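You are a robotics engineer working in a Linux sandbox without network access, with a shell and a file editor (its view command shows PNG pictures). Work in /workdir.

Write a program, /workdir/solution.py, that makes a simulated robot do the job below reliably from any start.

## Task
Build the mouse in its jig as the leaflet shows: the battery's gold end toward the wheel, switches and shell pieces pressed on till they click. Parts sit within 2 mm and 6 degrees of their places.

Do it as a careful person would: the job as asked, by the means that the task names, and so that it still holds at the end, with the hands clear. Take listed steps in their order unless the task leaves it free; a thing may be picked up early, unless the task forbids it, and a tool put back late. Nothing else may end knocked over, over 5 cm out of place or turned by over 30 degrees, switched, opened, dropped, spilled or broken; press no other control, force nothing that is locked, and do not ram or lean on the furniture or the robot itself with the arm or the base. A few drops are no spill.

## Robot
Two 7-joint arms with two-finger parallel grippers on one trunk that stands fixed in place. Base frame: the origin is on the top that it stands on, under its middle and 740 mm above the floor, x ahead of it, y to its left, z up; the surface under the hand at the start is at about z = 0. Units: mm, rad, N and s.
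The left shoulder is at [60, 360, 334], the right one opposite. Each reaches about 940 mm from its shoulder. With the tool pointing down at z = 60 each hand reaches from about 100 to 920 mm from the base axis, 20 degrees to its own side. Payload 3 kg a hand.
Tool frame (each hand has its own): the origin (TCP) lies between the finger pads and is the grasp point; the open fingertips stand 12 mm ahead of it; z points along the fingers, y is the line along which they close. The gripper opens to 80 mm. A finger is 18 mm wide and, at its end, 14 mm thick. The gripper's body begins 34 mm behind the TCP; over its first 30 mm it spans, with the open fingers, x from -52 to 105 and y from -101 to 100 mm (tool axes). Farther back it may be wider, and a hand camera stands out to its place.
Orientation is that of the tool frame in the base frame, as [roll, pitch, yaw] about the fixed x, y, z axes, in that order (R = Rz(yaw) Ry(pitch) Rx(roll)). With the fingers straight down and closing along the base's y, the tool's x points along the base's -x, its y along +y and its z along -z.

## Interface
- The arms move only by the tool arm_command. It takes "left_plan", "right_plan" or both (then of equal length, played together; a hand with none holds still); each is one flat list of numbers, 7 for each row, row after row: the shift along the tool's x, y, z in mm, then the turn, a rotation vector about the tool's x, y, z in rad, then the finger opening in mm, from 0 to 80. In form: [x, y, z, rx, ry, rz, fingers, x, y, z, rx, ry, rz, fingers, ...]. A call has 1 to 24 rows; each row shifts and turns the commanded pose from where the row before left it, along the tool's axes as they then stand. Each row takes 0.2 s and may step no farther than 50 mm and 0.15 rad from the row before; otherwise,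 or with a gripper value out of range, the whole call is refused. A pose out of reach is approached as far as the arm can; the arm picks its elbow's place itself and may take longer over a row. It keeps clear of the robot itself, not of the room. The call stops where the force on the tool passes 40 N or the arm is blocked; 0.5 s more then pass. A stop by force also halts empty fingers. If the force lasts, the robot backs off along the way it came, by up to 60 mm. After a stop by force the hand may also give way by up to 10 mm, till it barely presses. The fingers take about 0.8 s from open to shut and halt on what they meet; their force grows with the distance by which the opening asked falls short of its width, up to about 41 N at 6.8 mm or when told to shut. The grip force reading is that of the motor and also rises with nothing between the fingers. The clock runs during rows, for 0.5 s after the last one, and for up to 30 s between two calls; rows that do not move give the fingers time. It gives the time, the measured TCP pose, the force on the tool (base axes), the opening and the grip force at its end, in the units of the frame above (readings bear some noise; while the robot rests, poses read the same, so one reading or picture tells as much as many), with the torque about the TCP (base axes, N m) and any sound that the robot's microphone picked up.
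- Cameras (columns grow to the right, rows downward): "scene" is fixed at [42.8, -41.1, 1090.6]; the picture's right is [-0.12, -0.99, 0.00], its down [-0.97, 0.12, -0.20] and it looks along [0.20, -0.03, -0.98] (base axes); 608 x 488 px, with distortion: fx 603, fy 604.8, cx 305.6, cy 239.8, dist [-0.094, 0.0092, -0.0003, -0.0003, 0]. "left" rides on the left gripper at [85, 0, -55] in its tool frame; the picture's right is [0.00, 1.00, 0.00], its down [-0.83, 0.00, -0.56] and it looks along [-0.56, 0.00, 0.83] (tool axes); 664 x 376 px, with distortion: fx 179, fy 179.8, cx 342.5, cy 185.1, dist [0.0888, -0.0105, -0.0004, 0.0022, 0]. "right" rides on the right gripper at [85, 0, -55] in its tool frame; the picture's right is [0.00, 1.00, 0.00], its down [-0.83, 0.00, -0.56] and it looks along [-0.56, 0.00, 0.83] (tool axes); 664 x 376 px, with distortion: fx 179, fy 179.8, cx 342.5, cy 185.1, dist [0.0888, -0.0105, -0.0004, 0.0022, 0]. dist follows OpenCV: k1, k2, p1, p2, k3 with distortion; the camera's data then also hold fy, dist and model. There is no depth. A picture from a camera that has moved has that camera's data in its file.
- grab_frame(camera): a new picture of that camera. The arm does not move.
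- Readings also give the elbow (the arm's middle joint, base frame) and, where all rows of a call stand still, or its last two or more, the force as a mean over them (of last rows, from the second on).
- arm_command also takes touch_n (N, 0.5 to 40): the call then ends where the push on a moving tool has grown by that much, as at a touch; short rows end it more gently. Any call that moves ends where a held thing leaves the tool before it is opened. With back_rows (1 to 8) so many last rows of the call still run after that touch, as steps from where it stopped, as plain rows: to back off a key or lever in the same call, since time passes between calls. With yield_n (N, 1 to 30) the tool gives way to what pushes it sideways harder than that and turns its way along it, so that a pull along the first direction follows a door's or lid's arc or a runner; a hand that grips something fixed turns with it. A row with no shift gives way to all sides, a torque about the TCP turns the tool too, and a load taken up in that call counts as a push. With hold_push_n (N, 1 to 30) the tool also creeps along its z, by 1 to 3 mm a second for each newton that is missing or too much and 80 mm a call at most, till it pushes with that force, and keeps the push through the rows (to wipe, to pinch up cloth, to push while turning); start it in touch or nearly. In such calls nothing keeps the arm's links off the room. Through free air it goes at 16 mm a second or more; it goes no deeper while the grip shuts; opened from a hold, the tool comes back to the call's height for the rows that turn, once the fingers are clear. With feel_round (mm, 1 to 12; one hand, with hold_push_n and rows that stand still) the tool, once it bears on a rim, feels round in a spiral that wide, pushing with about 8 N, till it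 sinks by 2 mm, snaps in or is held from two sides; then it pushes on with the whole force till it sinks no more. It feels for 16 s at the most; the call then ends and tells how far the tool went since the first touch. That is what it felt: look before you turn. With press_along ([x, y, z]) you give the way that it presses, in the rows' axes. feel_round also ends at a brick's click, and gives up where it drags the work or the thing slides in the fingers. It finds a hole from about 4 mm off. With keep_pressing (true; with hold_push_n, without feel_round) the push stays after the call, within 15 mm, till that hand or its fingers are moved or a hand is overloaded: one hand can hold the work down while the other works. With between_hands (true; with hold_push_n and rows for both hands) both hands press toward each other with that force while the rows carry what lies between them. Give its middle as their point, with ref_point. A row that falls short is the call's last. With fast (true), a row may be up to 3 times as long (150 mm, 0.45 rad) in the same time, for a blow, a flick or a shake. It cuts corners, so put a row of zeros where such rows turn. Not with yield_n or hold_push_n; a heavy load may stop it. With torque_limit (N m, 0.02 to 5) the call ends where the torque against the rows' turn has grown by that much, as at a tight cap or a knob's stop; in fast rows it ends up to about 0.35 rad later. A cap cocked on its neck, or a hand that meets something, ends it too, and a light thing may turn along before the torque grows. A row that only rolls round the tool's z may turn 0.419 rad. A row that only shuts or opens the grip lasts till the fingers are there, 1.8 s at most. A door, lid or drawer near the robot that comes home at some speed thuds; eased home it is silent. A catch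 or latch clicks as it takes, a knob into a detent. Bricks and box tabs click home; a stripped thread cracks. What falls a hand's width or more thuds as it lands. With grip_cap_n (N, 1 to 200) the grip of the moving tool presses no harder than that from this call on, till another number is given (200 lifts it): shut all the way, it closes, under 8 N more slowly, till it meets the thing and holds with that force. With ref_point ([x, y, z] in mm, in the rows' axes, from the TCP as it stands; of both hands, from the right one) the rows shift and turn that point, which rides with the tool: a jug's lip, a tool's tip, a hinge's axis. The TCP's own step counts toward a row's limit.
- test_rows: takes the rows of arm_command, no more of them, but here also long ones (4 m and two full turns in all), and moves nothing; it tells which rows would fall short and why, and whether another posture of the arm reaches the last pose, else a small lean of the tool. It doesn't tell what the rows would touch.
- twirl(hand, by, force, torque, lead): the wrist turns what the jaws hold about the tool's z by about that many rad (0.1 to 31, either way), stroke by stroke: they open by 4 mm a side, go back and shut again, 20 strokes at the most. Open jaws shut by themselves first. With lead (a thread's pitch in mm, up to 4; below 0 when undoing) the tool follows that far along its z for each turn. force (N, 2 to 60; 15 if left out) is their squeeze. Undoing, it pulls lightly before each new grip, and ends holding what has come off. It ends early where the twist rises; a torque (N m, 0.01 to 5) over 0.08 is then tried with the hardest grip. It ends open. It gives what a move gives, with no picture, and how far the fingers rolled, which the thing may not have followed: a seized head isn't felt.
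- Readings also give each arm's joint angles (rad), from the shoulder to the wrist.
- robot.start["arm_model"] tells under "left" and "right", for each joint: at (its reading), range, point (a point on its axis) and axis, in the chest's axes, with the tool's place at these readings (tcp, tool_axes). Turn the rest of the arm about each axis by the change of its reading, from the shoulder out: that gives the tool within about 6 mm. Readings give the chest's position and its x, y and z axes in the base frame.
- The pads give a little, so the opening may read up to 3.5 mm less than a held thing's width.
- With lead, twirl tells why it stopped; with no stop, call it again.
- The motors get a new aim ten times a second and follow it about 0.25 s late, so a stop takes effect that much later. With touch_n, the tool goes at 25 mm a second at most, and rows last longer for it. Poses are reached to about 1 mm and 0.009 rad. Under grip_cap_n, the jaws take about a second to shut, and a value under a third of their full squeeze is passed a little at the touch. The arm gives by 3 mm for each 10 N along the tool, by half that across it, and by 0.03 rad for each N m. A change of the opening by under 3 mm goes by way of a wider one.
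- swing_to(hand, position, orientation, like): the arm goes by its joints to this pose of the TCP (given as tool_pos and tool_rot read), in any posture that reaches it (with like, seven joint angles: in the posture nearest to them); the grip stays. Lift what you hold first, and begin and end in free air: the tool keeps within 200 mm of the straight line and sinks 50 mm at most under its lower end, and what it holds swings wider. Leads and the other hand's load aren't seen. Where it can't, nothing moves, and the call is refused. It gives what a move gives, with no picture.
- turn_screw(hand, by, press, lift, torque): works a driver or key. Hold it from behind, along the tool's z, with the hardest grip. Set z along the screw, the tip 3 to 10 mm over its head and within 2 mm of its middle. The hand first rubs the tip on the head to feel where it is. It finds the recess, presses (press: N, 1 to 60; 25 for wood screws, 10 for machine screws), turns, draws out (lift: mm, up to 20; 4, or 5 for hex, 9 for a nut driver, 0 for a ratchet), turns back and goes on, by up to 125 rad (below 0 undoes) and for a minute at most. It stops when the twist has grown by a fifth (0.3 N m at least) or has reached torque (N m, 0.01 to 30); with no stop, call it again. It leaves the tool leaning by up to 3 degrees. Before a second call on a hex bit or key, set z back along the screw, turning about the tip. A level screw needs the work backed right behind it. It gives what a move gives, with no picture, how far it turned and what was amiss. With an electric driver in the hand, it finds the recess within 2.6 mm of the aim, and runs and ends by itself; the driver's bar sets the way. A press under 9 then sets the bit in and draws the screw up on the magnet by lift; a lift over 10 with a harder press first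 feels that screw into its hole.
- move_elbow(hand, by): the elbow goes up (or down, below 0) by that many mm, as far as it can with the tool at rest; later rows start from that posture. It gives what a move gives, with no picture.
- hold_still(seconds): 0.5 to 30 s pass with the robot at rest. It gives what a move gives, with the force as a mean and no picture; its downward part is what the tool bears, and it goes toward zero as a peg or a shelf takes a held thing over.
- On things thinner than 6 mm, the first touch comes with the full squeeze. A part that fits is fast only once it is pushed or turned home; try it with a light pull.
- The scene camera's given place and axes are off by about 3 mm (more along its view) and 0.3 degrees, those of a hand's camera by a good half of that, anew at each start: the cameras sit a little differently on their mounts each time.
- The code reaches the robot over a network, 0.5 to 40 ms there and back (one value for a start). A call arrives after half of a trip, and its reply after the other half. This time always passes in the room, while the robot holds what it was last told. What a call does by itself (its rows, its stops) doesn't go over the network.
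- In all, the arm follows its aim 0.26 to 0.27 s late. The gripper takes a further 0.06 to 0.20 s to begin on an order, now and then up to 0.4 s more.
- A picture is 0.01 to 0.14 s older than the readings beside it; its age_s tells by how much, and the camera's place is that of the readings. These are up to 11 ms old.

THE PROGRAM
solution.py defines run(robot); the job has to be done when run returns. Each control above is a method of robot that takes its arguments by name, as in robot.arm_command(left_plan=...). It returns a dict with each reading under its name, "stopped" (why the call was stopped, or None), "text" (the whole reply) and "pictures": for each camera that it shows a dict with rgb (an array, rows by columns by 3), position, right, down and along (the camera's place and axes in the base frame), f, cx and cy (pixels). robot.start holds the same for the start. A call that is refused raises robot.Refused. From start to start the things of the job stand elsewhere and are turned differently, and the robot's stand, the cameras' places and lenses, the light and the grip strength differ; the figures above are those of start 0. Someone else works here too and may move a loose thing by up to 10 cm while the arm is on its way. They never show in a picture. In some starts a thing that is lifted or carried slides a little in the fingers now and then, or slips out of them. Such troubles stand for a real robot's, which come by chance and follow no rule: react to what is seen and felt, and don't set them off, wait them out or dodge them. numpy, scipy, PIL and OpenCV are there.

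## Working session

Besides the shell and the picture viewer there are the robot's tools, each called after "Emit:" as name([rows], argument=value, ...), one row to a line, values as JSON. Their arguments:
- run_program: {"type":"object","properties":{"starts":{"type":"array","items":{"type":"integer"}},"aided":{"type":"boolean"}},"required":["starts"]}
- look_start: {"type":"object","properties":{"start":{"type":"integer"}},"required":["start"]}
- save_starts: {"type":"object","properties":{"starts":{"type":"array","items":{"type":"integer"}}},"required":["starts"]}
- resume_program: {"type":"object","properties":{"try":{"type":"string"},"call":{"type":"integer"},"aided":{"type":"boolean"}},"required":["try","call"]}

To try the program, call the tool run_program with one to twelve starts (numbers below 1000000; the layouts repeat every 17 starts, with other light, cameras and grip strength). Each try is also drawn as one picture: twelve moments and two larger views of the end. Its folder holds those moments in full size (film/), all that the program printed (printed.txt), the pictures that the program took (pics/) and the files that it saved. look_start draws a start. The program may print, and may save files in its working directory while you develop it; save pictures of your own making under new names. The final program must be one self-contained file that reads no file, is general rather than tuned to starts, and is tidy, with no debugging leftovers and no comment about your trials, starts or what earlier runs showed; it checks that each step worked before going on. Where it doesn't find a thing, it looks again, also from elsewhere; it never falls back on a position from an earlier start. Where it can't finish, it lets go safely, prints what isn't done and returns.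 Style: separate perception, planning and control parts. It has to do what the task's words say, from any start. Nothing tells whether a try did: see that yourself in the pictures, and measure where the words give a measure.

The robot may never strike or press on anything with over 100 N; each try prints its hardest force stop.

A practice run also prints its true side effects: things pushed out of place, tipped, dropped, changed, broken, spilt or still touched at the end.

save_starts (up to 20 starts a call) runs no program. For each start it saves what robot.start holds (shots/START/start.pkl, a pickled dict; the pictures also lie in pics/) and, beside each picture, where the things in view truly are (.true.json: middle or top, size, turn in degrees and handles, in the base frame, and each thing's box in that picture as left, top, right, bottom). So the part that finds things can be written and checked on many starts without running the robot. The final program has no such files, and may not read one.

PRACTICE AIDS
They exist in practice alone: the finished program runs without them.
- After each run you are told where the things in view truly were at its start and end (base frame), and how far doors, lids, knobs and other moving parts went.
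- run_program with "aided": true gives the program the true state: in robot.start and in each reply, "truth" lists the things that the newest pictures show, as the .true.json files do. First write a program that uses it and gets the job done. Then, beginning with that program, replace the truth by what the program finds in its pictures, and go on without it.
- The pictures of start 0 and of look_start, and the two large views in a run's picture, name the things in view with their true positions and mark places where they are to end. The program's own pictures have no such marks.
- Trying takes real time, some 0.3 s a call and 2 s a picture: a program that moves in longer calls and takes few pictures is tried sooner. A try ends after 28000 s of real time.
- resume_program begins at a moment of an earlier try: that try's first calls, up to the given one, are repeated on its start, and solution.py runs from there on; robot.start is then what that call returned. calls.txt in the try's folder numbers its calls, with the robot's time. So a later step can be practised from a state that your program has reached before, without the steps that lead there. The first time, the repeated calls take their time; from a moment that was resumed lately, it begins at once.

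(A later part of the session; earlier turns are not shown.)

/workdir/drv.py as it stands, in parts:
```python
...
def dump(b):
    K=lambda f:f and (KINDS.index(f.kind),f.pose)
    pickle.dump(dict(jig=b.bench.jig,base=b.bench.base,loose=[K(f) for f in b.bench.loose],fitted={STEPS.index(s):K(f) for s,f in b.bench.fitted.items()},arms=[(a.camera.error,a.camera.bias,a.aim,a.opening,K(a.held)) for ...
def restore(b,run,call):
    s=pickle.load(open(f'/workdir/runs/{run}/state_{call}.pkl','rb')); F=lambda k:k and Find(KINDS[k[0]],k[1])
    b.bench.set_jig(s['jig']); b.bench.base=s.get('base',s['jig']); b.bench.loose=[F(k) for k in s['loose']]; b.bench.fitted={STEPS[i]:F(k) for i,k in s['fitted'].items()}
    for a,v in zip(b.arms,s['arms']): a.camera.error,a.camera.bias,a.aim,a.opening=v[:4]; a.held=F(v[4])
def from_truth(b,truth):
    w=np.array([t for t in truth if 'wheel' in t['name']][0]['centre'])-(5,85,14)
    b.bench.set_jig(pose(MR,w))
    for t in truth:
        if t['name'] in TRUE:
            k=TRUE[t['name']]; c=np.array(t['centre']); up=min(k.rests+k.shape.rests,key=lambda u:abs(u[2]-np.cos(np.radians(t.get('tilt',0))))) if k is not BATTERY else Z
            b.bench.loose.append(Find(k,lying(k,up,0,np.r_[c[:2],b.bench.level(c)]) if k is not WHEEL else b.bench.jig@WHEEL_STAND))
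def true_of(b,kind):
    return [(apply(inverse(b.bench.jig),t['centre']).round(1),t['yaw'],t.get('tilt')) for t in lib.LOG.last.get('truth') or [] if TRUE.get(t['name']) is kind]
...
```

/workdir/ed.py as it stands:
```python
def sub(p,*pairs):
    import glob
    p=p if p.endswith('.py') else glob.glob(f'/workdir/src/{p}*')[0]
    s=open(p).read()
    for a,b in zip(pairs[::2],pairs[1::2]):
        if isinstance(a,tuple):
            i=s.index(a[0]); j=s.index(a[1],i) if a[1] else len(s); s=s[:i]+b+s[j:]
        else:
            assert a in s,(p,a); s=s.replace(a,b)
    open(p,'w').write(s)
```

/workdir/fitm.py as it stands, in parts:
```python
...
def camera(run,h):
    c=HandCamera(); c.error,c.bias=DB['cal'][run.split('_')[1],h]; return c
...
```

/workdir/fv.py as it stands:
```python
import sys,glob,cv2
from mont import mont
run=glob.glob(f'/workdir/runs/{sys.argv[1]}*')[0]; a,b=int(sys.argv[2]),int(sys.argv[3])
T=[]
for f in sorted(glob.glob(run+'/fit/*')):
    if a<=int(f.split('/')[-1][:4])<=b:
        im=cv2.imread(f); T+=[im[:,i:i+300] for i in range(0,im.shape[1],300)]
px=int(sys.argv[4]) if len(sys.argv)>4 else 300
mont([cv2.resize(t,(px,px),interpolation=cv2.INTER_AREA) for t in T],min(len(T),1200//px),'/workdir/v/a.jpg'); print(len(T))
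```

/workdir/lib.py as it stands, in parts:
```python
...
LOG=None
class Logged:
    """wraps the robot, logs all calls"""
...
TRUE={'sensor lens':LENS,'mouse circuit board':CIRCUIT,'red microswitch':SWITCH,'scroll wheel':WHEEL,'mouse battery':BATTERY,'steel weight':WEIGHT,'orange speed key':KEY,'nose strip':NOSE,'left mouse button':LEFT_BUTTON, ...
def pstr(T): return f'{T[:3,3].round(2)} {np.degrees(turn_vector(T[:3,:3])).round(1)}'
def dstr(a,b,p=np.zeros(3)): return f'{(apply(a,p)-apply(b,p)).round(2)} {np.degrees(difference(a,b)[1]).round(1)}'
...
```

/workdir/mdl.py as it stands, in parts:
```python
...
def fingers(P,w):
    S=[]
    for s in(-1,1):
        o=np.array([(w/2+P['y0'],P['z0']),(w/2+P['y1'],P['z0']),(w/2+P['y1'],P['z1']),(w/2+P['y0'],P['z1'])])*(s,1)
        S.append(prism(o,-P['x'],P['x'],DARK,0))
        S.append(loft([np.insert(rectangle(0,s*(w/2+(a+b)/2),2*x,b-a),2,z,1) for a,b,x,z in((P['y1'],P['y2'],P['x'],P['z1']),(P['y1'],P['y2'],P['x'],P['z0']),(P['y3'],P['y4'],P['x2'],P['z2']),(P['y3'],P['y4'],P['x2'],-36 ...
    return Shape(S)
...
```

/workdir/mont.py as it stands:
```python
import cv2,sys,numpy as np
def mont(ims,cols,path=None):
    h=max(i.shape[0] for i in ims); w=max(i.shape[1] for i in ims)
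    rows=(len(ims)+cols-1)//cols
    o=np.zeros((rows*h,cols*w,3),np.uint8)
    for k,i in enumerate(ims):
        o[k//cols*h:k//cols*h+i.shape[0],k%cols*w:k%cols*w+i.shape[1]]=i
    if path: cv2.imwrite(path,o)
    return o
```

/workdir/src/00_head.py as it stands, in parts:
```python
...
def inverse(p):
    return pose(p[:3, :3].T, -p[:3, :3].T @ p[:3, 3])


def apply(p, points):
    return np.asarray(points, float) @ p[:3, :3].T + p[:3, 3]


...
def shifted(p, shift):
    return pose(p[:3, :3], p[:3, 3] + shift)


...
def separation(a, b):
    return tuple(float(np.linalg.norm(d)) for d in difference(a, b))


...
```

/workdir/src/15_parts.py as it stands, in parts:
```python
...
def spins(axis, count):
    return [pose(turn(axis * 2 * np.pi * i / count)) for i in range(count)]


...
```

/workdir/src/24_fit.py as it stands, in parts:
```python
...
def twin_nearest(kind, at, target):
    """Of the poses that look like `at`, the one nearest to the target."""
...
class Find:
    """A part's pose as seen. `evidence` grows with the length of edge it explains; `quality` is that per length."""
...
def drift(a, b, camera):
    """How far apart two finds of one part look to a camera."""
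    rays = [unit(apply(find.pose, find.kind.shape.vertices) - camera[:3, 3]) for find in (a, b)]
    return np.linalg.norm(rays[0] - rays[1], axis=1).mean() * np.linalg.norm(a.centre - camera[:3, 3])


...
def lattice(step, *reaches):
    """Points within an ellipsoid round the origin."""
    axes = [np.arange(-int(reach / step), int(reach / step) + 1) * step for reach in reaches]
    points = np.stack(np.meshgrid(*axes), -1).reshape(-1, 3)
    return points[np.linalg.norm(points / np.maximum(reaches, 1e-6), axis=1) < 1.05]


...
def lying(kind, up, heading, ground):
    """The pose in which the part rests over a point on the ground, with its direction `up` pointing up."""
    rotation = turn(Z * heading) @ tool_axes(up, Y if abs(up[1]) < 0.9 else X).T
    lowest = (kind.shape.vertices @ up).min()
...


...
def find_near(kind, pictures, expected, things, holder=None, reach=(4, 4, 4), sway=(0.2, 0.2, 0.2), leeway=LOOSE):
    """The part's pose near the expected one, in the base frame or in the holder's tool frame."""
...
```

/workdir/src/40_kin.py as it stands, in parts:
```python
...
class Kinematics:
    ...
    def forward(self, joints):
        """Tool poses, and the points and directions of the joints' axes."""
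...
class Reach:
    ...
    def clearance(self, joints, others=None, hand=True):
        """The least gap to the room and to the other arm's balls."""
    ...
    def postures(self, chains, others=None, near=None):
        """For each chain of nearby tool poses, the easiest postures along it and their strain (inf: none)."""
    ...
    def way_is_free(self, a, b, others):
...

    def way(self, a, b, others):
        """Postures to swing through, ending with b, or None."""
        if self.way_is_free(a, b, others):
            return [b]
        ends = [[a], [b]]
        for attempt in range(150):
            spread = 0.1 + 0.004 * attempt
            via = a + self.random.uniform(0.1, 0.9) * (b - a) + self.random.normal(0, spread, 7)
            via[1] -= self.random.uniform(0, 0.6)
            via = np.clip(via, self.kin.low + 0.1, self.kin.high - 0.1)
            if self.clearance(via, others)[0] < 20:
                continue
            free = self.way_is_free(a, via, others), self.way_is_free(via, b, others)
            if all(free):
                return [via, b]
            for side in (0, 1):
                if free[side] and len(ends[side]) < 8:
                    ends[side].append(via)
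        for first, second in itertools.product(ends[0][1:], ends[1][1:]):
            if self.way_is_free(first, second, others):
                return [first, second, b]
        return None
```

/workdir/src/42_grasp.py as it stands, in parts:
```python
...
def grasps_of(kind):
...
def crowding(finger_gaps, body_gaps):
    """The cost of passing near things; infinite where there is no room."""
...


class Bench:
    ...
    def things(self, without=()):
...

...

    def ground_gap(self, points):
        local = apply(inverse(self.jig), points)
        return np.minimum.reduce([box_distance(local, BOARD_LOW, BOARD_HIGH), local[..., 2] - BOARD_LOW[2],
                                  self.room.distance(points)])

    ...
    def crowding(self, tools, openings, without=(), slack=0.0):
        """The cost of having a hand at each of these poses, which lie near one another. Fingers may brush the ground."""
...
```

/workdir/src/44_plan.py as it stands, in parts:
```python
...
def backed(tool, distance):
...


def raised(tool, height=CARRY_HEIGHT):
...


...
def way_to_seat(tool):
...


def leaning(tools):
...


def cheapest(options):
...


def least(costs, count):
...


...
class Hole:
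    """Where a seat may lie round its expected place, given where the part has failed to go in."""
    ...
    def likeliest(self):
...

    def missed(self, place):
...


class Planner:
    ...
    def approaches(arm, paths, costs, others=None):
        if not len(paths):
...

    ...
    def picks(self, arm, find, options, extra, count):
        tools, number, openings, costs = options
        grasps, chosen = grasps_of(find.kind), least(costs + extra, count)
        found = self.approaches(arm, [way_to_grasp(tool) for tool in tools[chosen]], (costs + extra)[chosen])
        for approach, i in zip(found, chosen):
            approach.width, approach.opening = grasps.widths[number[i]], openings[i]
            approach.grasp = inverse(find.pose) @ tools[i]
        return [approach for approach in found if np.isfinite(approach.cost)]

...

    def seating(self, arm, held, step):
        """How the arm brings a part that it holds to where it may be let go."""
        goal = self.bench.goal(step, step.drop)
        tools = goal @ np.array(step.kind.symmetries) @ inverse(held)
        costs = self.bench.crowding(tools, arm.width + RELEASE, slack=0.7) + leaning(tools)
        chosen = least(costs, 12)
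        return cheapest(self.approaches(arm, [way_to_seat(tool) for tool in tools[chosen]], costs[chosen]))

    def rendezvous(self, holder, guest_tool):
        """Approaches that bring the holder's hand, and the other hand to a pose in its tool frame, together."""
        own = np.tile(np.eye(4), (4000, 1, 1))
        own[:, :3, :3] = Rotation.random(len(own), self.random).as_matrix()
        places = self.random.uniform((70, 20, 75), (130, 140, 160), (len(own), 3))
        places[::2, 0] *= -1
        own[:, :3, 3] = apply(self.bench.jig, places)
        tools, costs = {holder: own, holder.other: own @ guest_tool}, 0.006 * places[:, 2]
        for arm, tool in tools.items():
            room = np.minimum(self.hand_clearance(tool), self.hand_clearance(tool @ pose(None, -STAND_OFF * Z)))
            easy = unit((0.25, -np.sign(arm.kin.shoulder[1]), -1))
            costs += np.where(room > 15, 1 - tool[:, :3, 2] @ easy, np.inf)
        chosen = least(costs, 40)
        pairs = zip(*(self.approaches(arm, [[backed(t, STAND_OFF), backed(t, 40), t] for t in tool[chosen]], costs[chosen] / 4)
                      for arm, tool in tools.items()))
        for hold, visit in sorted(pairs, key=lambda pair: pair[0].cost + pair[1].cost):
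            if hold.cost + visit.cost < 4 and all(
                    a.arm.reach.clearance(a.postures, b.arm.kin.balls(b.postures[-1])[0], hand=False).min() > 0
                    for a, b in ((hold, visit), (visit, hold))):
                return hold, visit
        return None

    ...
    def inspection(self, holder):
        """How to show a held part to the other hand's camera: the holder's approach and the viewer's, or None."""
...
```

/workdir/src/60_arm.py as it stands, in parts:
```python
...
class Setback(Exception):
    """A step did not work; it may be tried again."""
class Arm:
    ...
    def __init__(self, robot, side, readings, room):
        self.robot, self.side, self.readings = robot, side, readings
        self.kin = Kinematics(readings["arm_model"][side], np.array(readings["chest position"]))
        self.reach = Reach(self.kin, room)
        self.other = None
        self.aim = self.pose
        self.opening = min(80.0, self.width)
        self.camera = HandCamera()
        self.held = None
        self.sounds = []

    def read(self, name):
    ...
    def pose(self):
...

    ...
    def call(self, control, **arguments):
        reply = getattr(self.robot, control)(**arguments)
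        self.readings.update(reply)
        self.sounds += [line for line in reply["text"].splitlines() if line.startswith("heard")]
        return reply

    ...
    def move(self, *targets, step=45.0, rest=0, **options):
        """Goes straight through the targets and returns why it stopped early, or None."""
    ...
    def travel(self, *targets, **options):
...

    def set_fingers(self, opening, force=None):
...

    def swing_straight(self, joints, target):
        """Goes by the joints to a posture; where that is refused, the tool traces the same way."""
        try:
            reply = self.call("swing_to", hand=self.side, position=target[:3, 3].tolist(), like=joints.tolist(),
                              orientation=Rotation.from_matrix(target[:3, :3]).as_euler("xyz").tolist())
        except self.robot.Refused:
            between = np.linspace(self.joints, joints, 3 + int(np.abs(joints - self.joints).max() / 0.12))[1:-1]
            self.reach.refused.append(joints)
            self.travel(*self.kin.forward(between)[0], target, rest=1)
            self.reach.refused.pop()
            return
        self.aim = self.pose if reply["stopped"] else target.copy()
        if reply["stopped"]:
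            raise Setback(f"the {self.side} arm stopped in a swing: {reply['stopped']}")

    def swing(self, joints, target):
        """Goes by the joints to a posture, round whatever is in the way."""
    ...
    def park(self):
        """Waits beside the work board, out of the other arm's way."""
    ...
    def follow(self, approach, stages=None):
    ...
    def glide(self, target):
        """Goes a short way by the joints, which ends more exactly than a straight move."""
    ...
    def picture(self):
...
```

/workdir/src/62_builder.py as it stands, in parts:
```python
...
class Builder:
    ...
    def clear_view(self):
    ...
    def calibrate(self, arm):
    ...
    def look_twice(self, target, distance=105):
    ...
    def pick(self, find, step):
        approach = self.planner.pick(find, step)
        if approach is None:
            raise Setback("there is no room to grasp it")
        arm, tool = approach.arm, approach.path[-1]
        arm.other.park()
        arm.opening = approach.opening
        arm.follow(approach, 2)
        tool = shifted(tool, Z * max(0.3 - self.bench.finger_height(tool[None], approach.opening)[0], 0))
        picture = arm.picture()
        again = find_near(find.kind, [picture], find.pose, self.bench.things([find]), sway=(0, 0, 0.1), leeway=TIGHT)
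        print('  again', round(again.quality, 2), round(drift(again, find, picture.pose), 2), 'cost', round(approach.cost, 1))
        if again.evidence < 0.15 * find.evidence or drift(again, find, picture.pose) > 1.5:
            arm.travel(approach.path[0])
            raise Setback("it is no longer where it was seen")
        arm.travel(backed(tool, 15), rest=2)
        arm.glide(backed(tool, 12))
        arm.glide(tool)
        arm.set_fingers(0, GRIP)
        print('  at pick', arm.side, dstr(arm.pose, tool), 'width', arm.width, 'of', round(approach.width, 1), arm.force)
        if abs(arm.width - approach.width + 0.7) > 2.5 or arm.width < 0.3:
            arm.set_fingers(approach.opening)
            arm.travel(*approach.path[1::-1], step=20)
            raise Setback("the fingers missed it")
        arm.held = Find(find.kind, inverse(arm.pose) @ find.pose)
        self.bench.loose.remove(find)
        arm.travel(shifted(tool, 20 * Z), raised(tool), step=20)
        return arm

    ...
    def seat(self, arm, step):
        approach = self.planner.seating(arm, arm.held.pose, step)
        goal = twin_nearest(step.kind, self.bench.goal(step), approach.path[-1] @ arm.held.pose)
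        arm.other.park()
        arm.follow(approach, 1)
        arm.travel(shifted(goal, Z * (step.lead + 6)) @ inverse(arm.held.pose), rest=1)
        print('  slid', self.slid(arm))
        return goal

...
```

View /workdir/v/a.jpg

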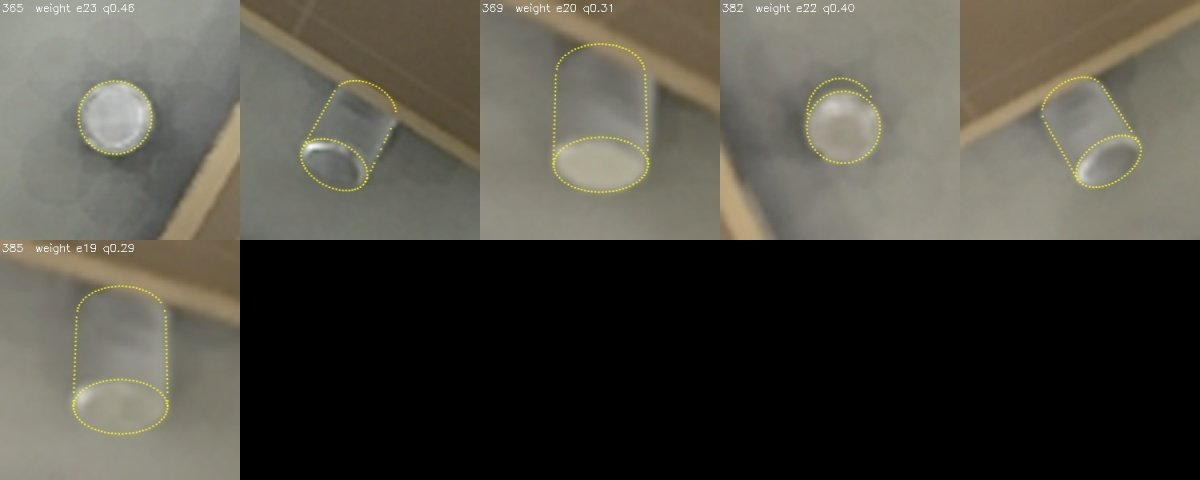

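```bash
cd /workdir && python - <<'EOF'
from ed import sub
sub('40',("    def way(self",None),'''    def way(self, a, b, others):
        """Postures to swing through on a short free way, ending with b, or None."""
        if self.way_is_free(a, b, others):
            return [b]
        spread = np.linspace(0.03, 0.7, 400)[:, None]
        vias = a + self.random.uniform(0.1, 0.9, spread.shape) * (b - a) + self.random.normal(0, spread, (len(spread), 7))
        vias[:, 1] -= self.random.uniform(0, 0.6, len(vias))
        vias = np.clip(vias, self.kin.low + 0.1, self.kin.high - 0.1)
        vias = vias[self.clearance(vias, others) > 20]
        tools = self.kin.forward(np.r_[[a, b], vias])[0][:, :3, 3]
        detours = sum(np.linalg.norm(tools[2:] - tools[i], axis=1) + 60 * np.abs(vias - end).max(1) for i, end in enumerate((a, b)))
        ends = [], []
        for via in vias[np.argsort(detours + tools[2:, 2])]:
            free = self.way_is_free(a, via, others), self.way_is_free(via, b, others)
            if all(free):
                return [via, b]
            if any(free):
                ends[free[1]].append(via)
        for first, second in itertools.product(ends[0][:40:3], ends[1][:40:3]):
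            if self.way_is_free(first, second, others):
                return [first, second, b]
        return None
''')
sub('44','''        grasps, chosen = grasps_of(find.kind), least(costs + extra, count)
''','''        grasps, chosen = grasps_of(find.kind), least(costs + extra, 3 * count)
        for distance in (5, 11, 20):
            chosen = chosen[np.isfinite(self.bench.crowding(tools[chosen] @ pose(None, -distance * Z), openings[chosen], [find]))]
        chosen = chosen[:count]
''',"def seating(self, arm, held, step):","def seating(self, arm, step):","@ inverse(held)\n        costs = self.bench.crowding(tools, arm.width","@ inverse(arm.held.pose)\n        costs = self.bench.crowding(tools, arm.width",
"    def rendezvous(",'''    def pressing(self, step):
        """How to bring a shut hand's tips onto a part, right over its foot."""
        goal = self.bench.goal(step)
        skin, foot = apply(goal, step.kind.shape.skin), apply(goal, step.foot)
        tools, costs = [], []
        for spin, shift in itertools.product(spins(Z, 4), lattice(1.5, 15, 15, 0)):
            tool = pose((goal @ spin)[:3, :3] @ DOWN, foot + shift)
            local = apply(inverse(tool), skin)
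            under = np.flatnonzero((np.abs(local[:, :2]) < (8, 14)).all(1))
            if len(under):
                first = skin[under[local[under, 2] < local[under, 2].min() + 0.4]]
                tools.append(tool @ pose(None, Z * (local[under, 2].min() - TIP)))
                costs.append(0.3 * np.linalg.norm((first.mean(0) - foot)[:2]) + 0.03 * np.linalg.norm(shift))
        tools = np.array(tools)
        costs = costs + self.bench.crowding(tools, 0, slack=0.7)
        chosen = least(costs, 20)
        return cheapest([option for arm in self.arms for option in self.approaches(
            arm, [way_to_seat(tool) for tool in tools[chosen]], costs[chosen] + 0.001 * np.linalg.norm(foot - arm.pose[:3, 3]))])

    def laying(self, arm, step):
        """How to lay a held part on a free spot of the board so that it can then be grasped better."""
        kind, found = step.kind, []
        spot = self.bench.free_spot()
        for up in kind.rests + kind.shape.rests:
            parts = np.array([lying(kind, up, heading, spot) for heading in np.arange(24) * np.pi / 12])
            twins = (parts[:, None] @ np.array(kind.symmetries)).reshape(-1, 4, 4)
            tools = pose(None, Z) @ twins @ inverse(arm.held.pose)
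            costs = self.bench.crowding(tools, arm.width + RELEASE, slack=0.7) + 0.5 * leaning(tools)
            chosen = least(costs, 30)
            lay = cheapest(self.approaches(arm, [way_to_seat(tool) for tool in tools[chosen]], costs[chosen]))
            if lay:
                pick = self.pick(Find(kind, shifted(lay.path[-1], -Z) @ arm.held.pose), step)
                lay.cost += (pick.cost if pick else 3 * DEAD_END) + self.random.uniform(0, 1)
                found.append(lay)
        return cheapest(found)

    def rendezvous(''')
sub('42',"    def ground_gap(",'''    def free_spot(self):
        """A place on the board, handy for both arms and far from everything."""
        spots = apply(self.jig, lattice(10, 190, 70, 0) + (0, 70, 0))
        taken = cKDTree(np.concatenate([apply(at, shape.vertices) for shape, at in self.things()]))
        return spots[(np.minimum(taken.query(spots)[0], 60) - 0.1 * np.linalg.norm(spots - (340, 0, 0), axis=1)).argmax()]

    def ground_gap(''')
sub('60','''        self.sounds += [line for line in reply["text"].splitlines() if line.startswith("heard")]
''','''        self.clicked |= any(sound in str(reply.get("heard")) for sound in ("snap", "click"))
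        if self.held and "left the tool" in (reply["stopped"] or ""):
            self.held, self.aim = None, self.pose
            raise Setback("it slipped out of the fingers")
''',"        self.sounds = []\n","        self.clicked = False\n",
"    def swing_straight(",'''    def release(self):
        self.held = None
        self.set_fingers(self.width + RELEASE + 1)

    def swing_straight(''')
sub('62',("        arm.travel(backed(tool, 15), rest=2)",None),'''        if not self.grasp(arm, tool, approach, find):
            arm.travel(*approach.path[1::-1], step=20)
            raise Setback("the fingers missed it")
        self.bench.loose.remove(find)
        arm.travel(shifted(tool, 20 * Z), raised(tool), step=20)
        return arm

    @staticmethod
    def grasp(arm, tool, approach, find):
        """Closes the fingers on a part at a tool pose close ahead, and tells whether they hold it."""
        arm.travel(backed(tool, 15), rest=2)
        arm.glide(backed(tool, 12))
        arm.glide(tool)
        if np.linalg.norm(arm.force) > 8:
            print('  bumped', arm.force)
            arm.reach.refused.append(arm.joints)
            return False
        arm.set_fingers(0, GRIP)
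        print('  grasp', arm.side, dstr(arm.pose, tool), 'width', arm.width, 'of', round(approach.width, 1), arm.force)
        if abs(arm.width - approach.width + 1) > 2.5 or arm.width < 0.3:
            arm.set_fingers(approach.opening)
            return False
        error = apply(inverse(tool), arm.pose[:3, 3]) * (1, 0, 1)
        arm.held = Find(find.kind, shifted(inverse(tool) @ find.pose, -error))
        return True

    def find_held(self, arm, pictures):
        leeway = (2, 0.5, 2, 0.01, 0.1, 0.01) if len(pictures) > 1 else TIGHT
        find = find_near(arm.held.kind, pictures, arm.held.pose, self.bench.things(), arm.side, (4, 2, 4), (0.1, 0.4, 0.1), leeway)
        print('  held', len(pictures), dstr(find.pose, arm.held.pose, find.kind.shape.centre), round(find.evidence), round(find.quality, 2), arm.width)
        return find

    def has_slid(self, arm):
        return drift(self.find_held(arm, [arm.picture()]), arm.held, arm.camera.mount) > 0.7

    def meet(self, hold, visit, stages=None):
        visit.arm.park()
        hold.arm.swing(hold.postures[-1], hold.path[-1])
        visit.arm.follow(visit, stages)

    def inspect(self, arm):
        """Measures with both hands' cameras how the part lies in the fingers."""
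        self.meet(*needed(self.planner.inspection(arm), "it cannot be shown to the other hand"))
        arm.held = self.find_held(arm, [arm.picture(), arm.other.picture()])
        arm.other.travel(backed(arm.other.aim, STAND_OFF))

    def pass_on(self, give, take):
        giver, taker = give.arm, take.arm
        taker.opening = take.opening
        self.meet(give, take, 2)
        giver.held = self.find_held(giver, [giver.picture(), taker.picture()])
        part = Find(giver.held.kind, giver.pose @ giver.held.pose)
        if not self.grasp(taker, part.pose @ take.grasp, take, part):
            taker.travel(backed(taker.aim, 20), backed(taker.aim, STAND_OFF), step=20)
            raise Setback("the other hand missed it")
        giver.release()
        giver.travel(backed(giver.aim, 20), backed(giver.aim, STAND_OFF), step=20)
        return taker

    def lay_down(self, arm, step):
        lay = needed(self.planner.laying(arm, step), "it cannot be laid down")
        arm.other.park()
        arm.follow(lay, 1)
        arm.travel(shifted(lay.path[-1], 6 * Z), rest=1)
        arm.move(shifted(lay.path[-1], -3 * Z), step=0.8, touch_n=2)
        place = apply(arm.pose, arm.held.centre)
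        arm.release()
        arm.travel(backed(arm.aim, 20), raised(backed(arm.aim, 20)), step=15)
        return place

    def fetch(self, step):
        """Gets the part into a hand, held so that it can be seated; gives that hand's way to the seat."""
        arm = next((arm for arm in self.arms if arm.held), None)
        doubtful = arm is not None
        for _ in range(6):
            arm = arm or self.pick(self.locate(step.kind), step)
            if doubtful or self.has_slid(arm):
                self.inspect(arm)
            approach = self.planner.seating(arm, step)
            if approach:
                return approach
            meeting = self.planner.meeting(arm, step)
            if meeting:
                arm, doubtful = self.pass_on(*meeting), True
            else:
                self.examine(self.lay_down(arm, step), [step.kind])
                arm, doubtful = None, False
        raise Setback("no grasp was found with which it can be seated")

    def seat(self, step, approach):
        arm = approach.arm
        goal = twin_nearest(step.kind, self.bench.goal(step), approach.path[-1] @ arm.held.pose)
        arm.other.park()
        arm.follow(approach, 1)
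        arm.travel(shifted(goal, Z * (step.lead + 8)) @ inverse(arm.held.pose), rest=1)
        print('  hover', LOG.n, arm.side, pstr(inverse(arm.held.pose)))
        if self.has_slid(arm):
            raise Setback("it slid in the fingers")
        arm.clicked = False
        self.insert(arm, step, goal)
        if step.clicks and not arm.clicked:
            arm.move(shifted(goal, -6 * Z) @ inverse(arm.held.pose), step=0.7, touch_n=12)
            print('   push', dstr(arm.pose @ arm.held.pose, goal, step.foot), arm.clicked)
        arm.release()
        arm.travel(shifted(arm.aim, 20 * Z), step=8)
        arm.travel(raised(arm.aim))
        return arm.clicked

    def insert(self, arm, step, goal):
        """Lowers the part till it touches, again and again round the place, till it sinks into its seat."""
        tool, target = goal @ inverse(arm.held.pose), apply(goal, step.foot)
        hole, error = Hole(), np.zeros(3)
        for attempt in range(12):
            aim = hole.likeliest() - error
            arm.glide(shifted(tool, aim + Z * (step.lead + 1.5)))
            arm.move(shifted(tool, aim + Z * (step.drop - 1.5)), step=0.7, touch_n=min(4 + 2 * attempt, 8))
            foot = apply(arm.pose @ arm.held.pose, step.foot) - target
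            print('   poke', foot @ self.bench.base[:3, :3], arm.clicked, arm.width)
            if arm.clicked or foot[2] < max(step.lead - 2, (step.lead + step.drop) / 2):
                return
            hole.missed(foot)
            error += 0.4 * ((foot - aim) * (1, 1, 0) - error)
        raise Setback("it did not go into its seat")

    def press(self, step):
        """Presses a seated part home with the shut fingers, and tells whether it clicked."""
        approach = needed(self.planner.pressing(step), "there is no room to press it")
        arm, tool = approach.arm, approach.path[-1]
        arm.other.park()
        arm.opening, arm.clicked = 0.0, False
        arm.follow(approach, 1)
        arm.travel(shifted(tool, Z * (step.lead + 2)), rest=2)
        arm.move(shifted(tool, -6 * Z), step=0.9, touch_n=12)
        print('   press', dstr(arm.pose, tool), arm.clicked, apply(inverse(self.bench.base), tool[:3, 3]))
        arm.travel(approach.path[0])
        return arm.clicked

    def check(self, step):
        """Finds the base, which has some play in the jig, and the part in it."""
        goal = self.bench.goal(step)
        pictures = self.look_twice((apply(goal, step.kind.shape.centre) + self.bench.base[:3, 3]) / 2, 110)
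        flat = (1, 1, 0.01, 1e-4, 1e-4, 0.03)
        others = self.bench.things()[1:] + [(step.kind.shape, goal)]
        base = find_near(BASE, pictures, self.bench.base, others, reach=(3.5, 3.5, 0), sway=(0, 0, 0), leeway=flat)
        moved = base.pose @ inverse(self.bench.base)
        self.bench.base = base.pose
        for find in self.bench.fitted.values():
            find.pose = moved @ find.pose
        find = find_near(step.kind, pictures, moved @ goal, self.bench.things())
        print('  base', pstr(inverse(self.bench.jig) @ base.pose), round(base.quality, 2), 'placed', dstr(inverse(base.pose) @ find.pose, inverse(base.pose) @ moved @ goal, step.kind.shape.centre), round(find.quality, 2))
        return find

    def fit(self, step):
        clicked = self.seat(step, self.fetch(step))
        if step.clicks and not clicked:
            self.check(step)
            self.press(step)
        self.bench.fitted[step] = self.check(step)

    def recover(self):
        """Brings both hands into free air."""
        for arm in sorted(self.arms, key=lambda arm: arm.held is not None):
            arm.aim = arm.pose
            if separation(arm.pose, arm.other.pose)[0] < STAND_OFF:
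                arm.move(backed(arm.aim, STAND_OFF), step=20)
            elif arm.pose[2, 3] < CARRY_HEIGHT - 5:
                arm.move(raised(arm.aim), step=15)


def needed(plan, complaint):
    if plan is None:
        raise Setback(complaint)
    return plan


GRIP = 25
''')
EOF
cat > dev_a.py <<'EOF'
import sys; sys.path.insert(0,'/workdir')
from drv import *
RES=('021_start10',358)
class Aided(Builder):
    def examine(b,*a): pass
    def locate(b,kind):
        for a in b.arms: a.park()
        c=[np.array(t['centre']) for t in lib.LOG.grab_frame(camera='scene')['truth'] if TRUE.get(t['name']) is kind and np.linalg.norm(t['centre']-b.bench.jig[:3,3])>50]
        old=[f for f in b.bench.loose if f.kind is kind]; c=(c+[f.centre for f in old])[0]
        if old: b.bench.loose.remove(min(old,key=lambda f:np.linalg.norm(f.centre-c)))
        f=Builder.locate(b,kind,c); b.bench.loose.append(f); print('  found',f.centre-c,round(f.quality,2)); return f
def run(robot):
    robot=Logged(robot); b=Aided(robot)
    if RES: restore(b,*RES); robot.n=RES[1]
    else:
        b.clear_view()
        from_truth(b,robot.grab_frame(camera='scene')['truth'])
        for a in b.arms: print(b.calibrate(a),pstr(b.bench.jig)); a.park()
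    for step in STEPS:
        for attempt in range(3):
            if step in b.bench.fitted: break
            if attempt==2: return
            dump(b); print(robot.n,step.kind.name)
            try: b.fit(step); print('  true',true_of(b,step.kind))
            except Setback as e: print('!!',robot.n,e); b.recover()
EOF
cp dev_a.py solution.py
```

```text
(no output)
```

Emit:
resume_program(try="021_start10", call=358, aided=true)

```text
start 10: the program ran to its end; ended at 683 s after 105 calls; force stops 0; side effects: ms key is still touched; picture: runs/023_start10/film.png
truly, at the start (base frame, mm): sensor lens middle [305.0, 186.0, 20.0], turned -19.0 degrees; mouse circuit board middle [363.0, 220.0, 21.0], turned -105.0 degrees; steel weight middle [255.0, -208.0, 19.0], turned -88.0 degrees; steel weight middle [125.0, 1.0, 7.0], turned -61.0 degrees; scroll wheel middle [255.0, 50.0, 26.0], turned -90.0 degrees; mouse battery middle [404.0, -127.0, 19.0], turned 101.0 degrees; red microswitch middle [146.0, 183.0, 17.0], turned -112.0 degrees; red microswitch middle [398.0, 87.0, 17.0], turned -4.0 degrees; nose strip middle [305.0, -324.0, 16.0], turned -23.0 degrees; orange speed key middle [346.0, -62.0, 16.0], turned -131.0 degrees; left mouse button middle [264.0, 263.0, 20.0], turned -131.0 degrees; right mouse button middle [359.0, -200.0, 20.0], turned 59.0 degrees; teal palm cover middle [410.0, -25.0, 28.0], turned -146.0 degrees; mouse leaflet middle [577.0, -55.0, 133.0], turned -89.0 degrees; brown work board middle [300.0, -35.0, 15.0], turned -90.0 degrees; grey mouse base middle [250.0, -35.0, 19.0], turned -90.0 degrees
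truly, at the end (base frame, mm): sensor lens middle [261.0, -35.0, 22.0], turned -90.0 degrees; mouse circuit board middle [275.0, -35.0, 30.0], turned -90.0 degrees; steel weight middle [225.0, -18.0, 22.0], turned -58.0 degrees; steel weight middle [225.0, -53.0, 22.0], turned -102.0 degrees; scroll wheel middle [283.0, -35.0, 37.0], turned -90.0 degrees; mouse battery middle [224.0, -35.0, 22.0], turned -90.0 degrees; red microswitch middle [286.0, -48.0, 27.0], turned -91.0 degrees; red microswitch middle [286.0, -22.0, 27.0], turned 90.0 degrees; nose strip middle [305.0, -324.0, 16.0], turned -23.0 degrees; orange speed key middle [264.0, -36.0, 90.0], turned -90.0 degrees; left mouse button middle [264.0, 263.0, 20.0], turned -131.0 degrees; right mouse button middle [359.0, -200.0, 20.0], turned 59.0 degrees; teal palm cover middle [410.0, -25.0, 28.0], turned -146.0 degrees; grey mouse base middle [249.0, -35.0, 19.0], turned -90.0 degrees; brown work board middle [300.0, -35.0, 15.0], turned -90.0 degrees; mouse leaflet middle [577.0, -55.0, 133.0], turned -89.0 degrees
358 weight
  found [-0.32 -0.03  0.28] 0.44
  again 0.31 0.31 cost 5.3
  grasp right [ 0.35 -0.24  0.19] [ 0.2 -0.1  0.2] width 9.7 of 10.9 [-0.2  0.8  0.7]
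  held 1 [0.28 0.07 0.34] [ 0.1  0.1 -0. ] 23 0.4 9.7
  held 2 [-0.6  -0.03  0.98] [-0.2  0.5  0.1] 21 0.4 9.7
  grasp left [0.27 0.4  0.11] [-0.2  0.2  0. ] width 9.4 of 10.9 [-0.5 -0.5 -0.2]
  held 2 [0.26 0.44 0.58] [-0.1  2.9 -0. ] 18 0.34 9.4
  hover 398 left [ -0.08  -0.66 -15.93] [ -1.4  -2.7 -60. ]
  held 1 [-0.12 -0.33 -0.07] [ 0.2  0.1 -0. ] 16 0.33 9.4
   poke [0.06 0.52 3.29] False 9.4
  base [ 0.23 -0.87 -0.02] [ 0.  -0.   0.3] 0.37 placed [ 0.64  0.45 -0.53] [0.  0.2 0. ] 0.54
  true [(array([-16.9, -24.9,  10. ]), -58.0, 0), (array([ 18.1, -24.9,  10. ]), -102.0, 180)]
409 speed key
  found [-0.82 -0.51  0.  ] 0.67
  again 0.58 0.21 cost 4.0
  grasp right [ 0.29 -0.    0.29] [-0.   0.1 -0.1] width 1.2 of 2.1 [-0.6  0.5  0.4]
  held 1 [-0.02 -0.06 -0.03] [-0.1 -0.  -0.2] 5 0.11 1.2
  held 2 [ 0.11  0.44 -0.6 ] [-0.1 -1.3  0.2] 23 0.43 1.2
  grasp left [-0.53 -0.08 -0.05] [-0.2  0.1 -0. ] width 8.9 of 9.0 [-0.4 -0.6  0.1]
  held 2 [-0.04  0.21  0.29] [-0.6  0.4  0. ] 50 0.61 8.9
  hover 448 left [ 0.02 -4.32 34.17] [-127.1 -127.2    1.2]
  held 1 [-0.36 -0.16 -0.43] [-0.   1.5 -0.2] 29 0.32 8.9
!! 449 it slid in the fingers
450 speed key
  held 2 [-0.14 -0.09 -0.03] [ 0.1  0.1 -0. ] 48 0.6 8.9
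  hover 461 left [ 0.06 -4.16 34.14] [-127.2 -127.3    1.1]
  held 1 [-0.34 -0.1  -0.42] [ 0.   1.4 -0.1] 29 0.32 8.9
!! 462 it slid in the fingers
```

```bash
cd /workdir && python fv.py 023 409 462 240
```

```text
14
```

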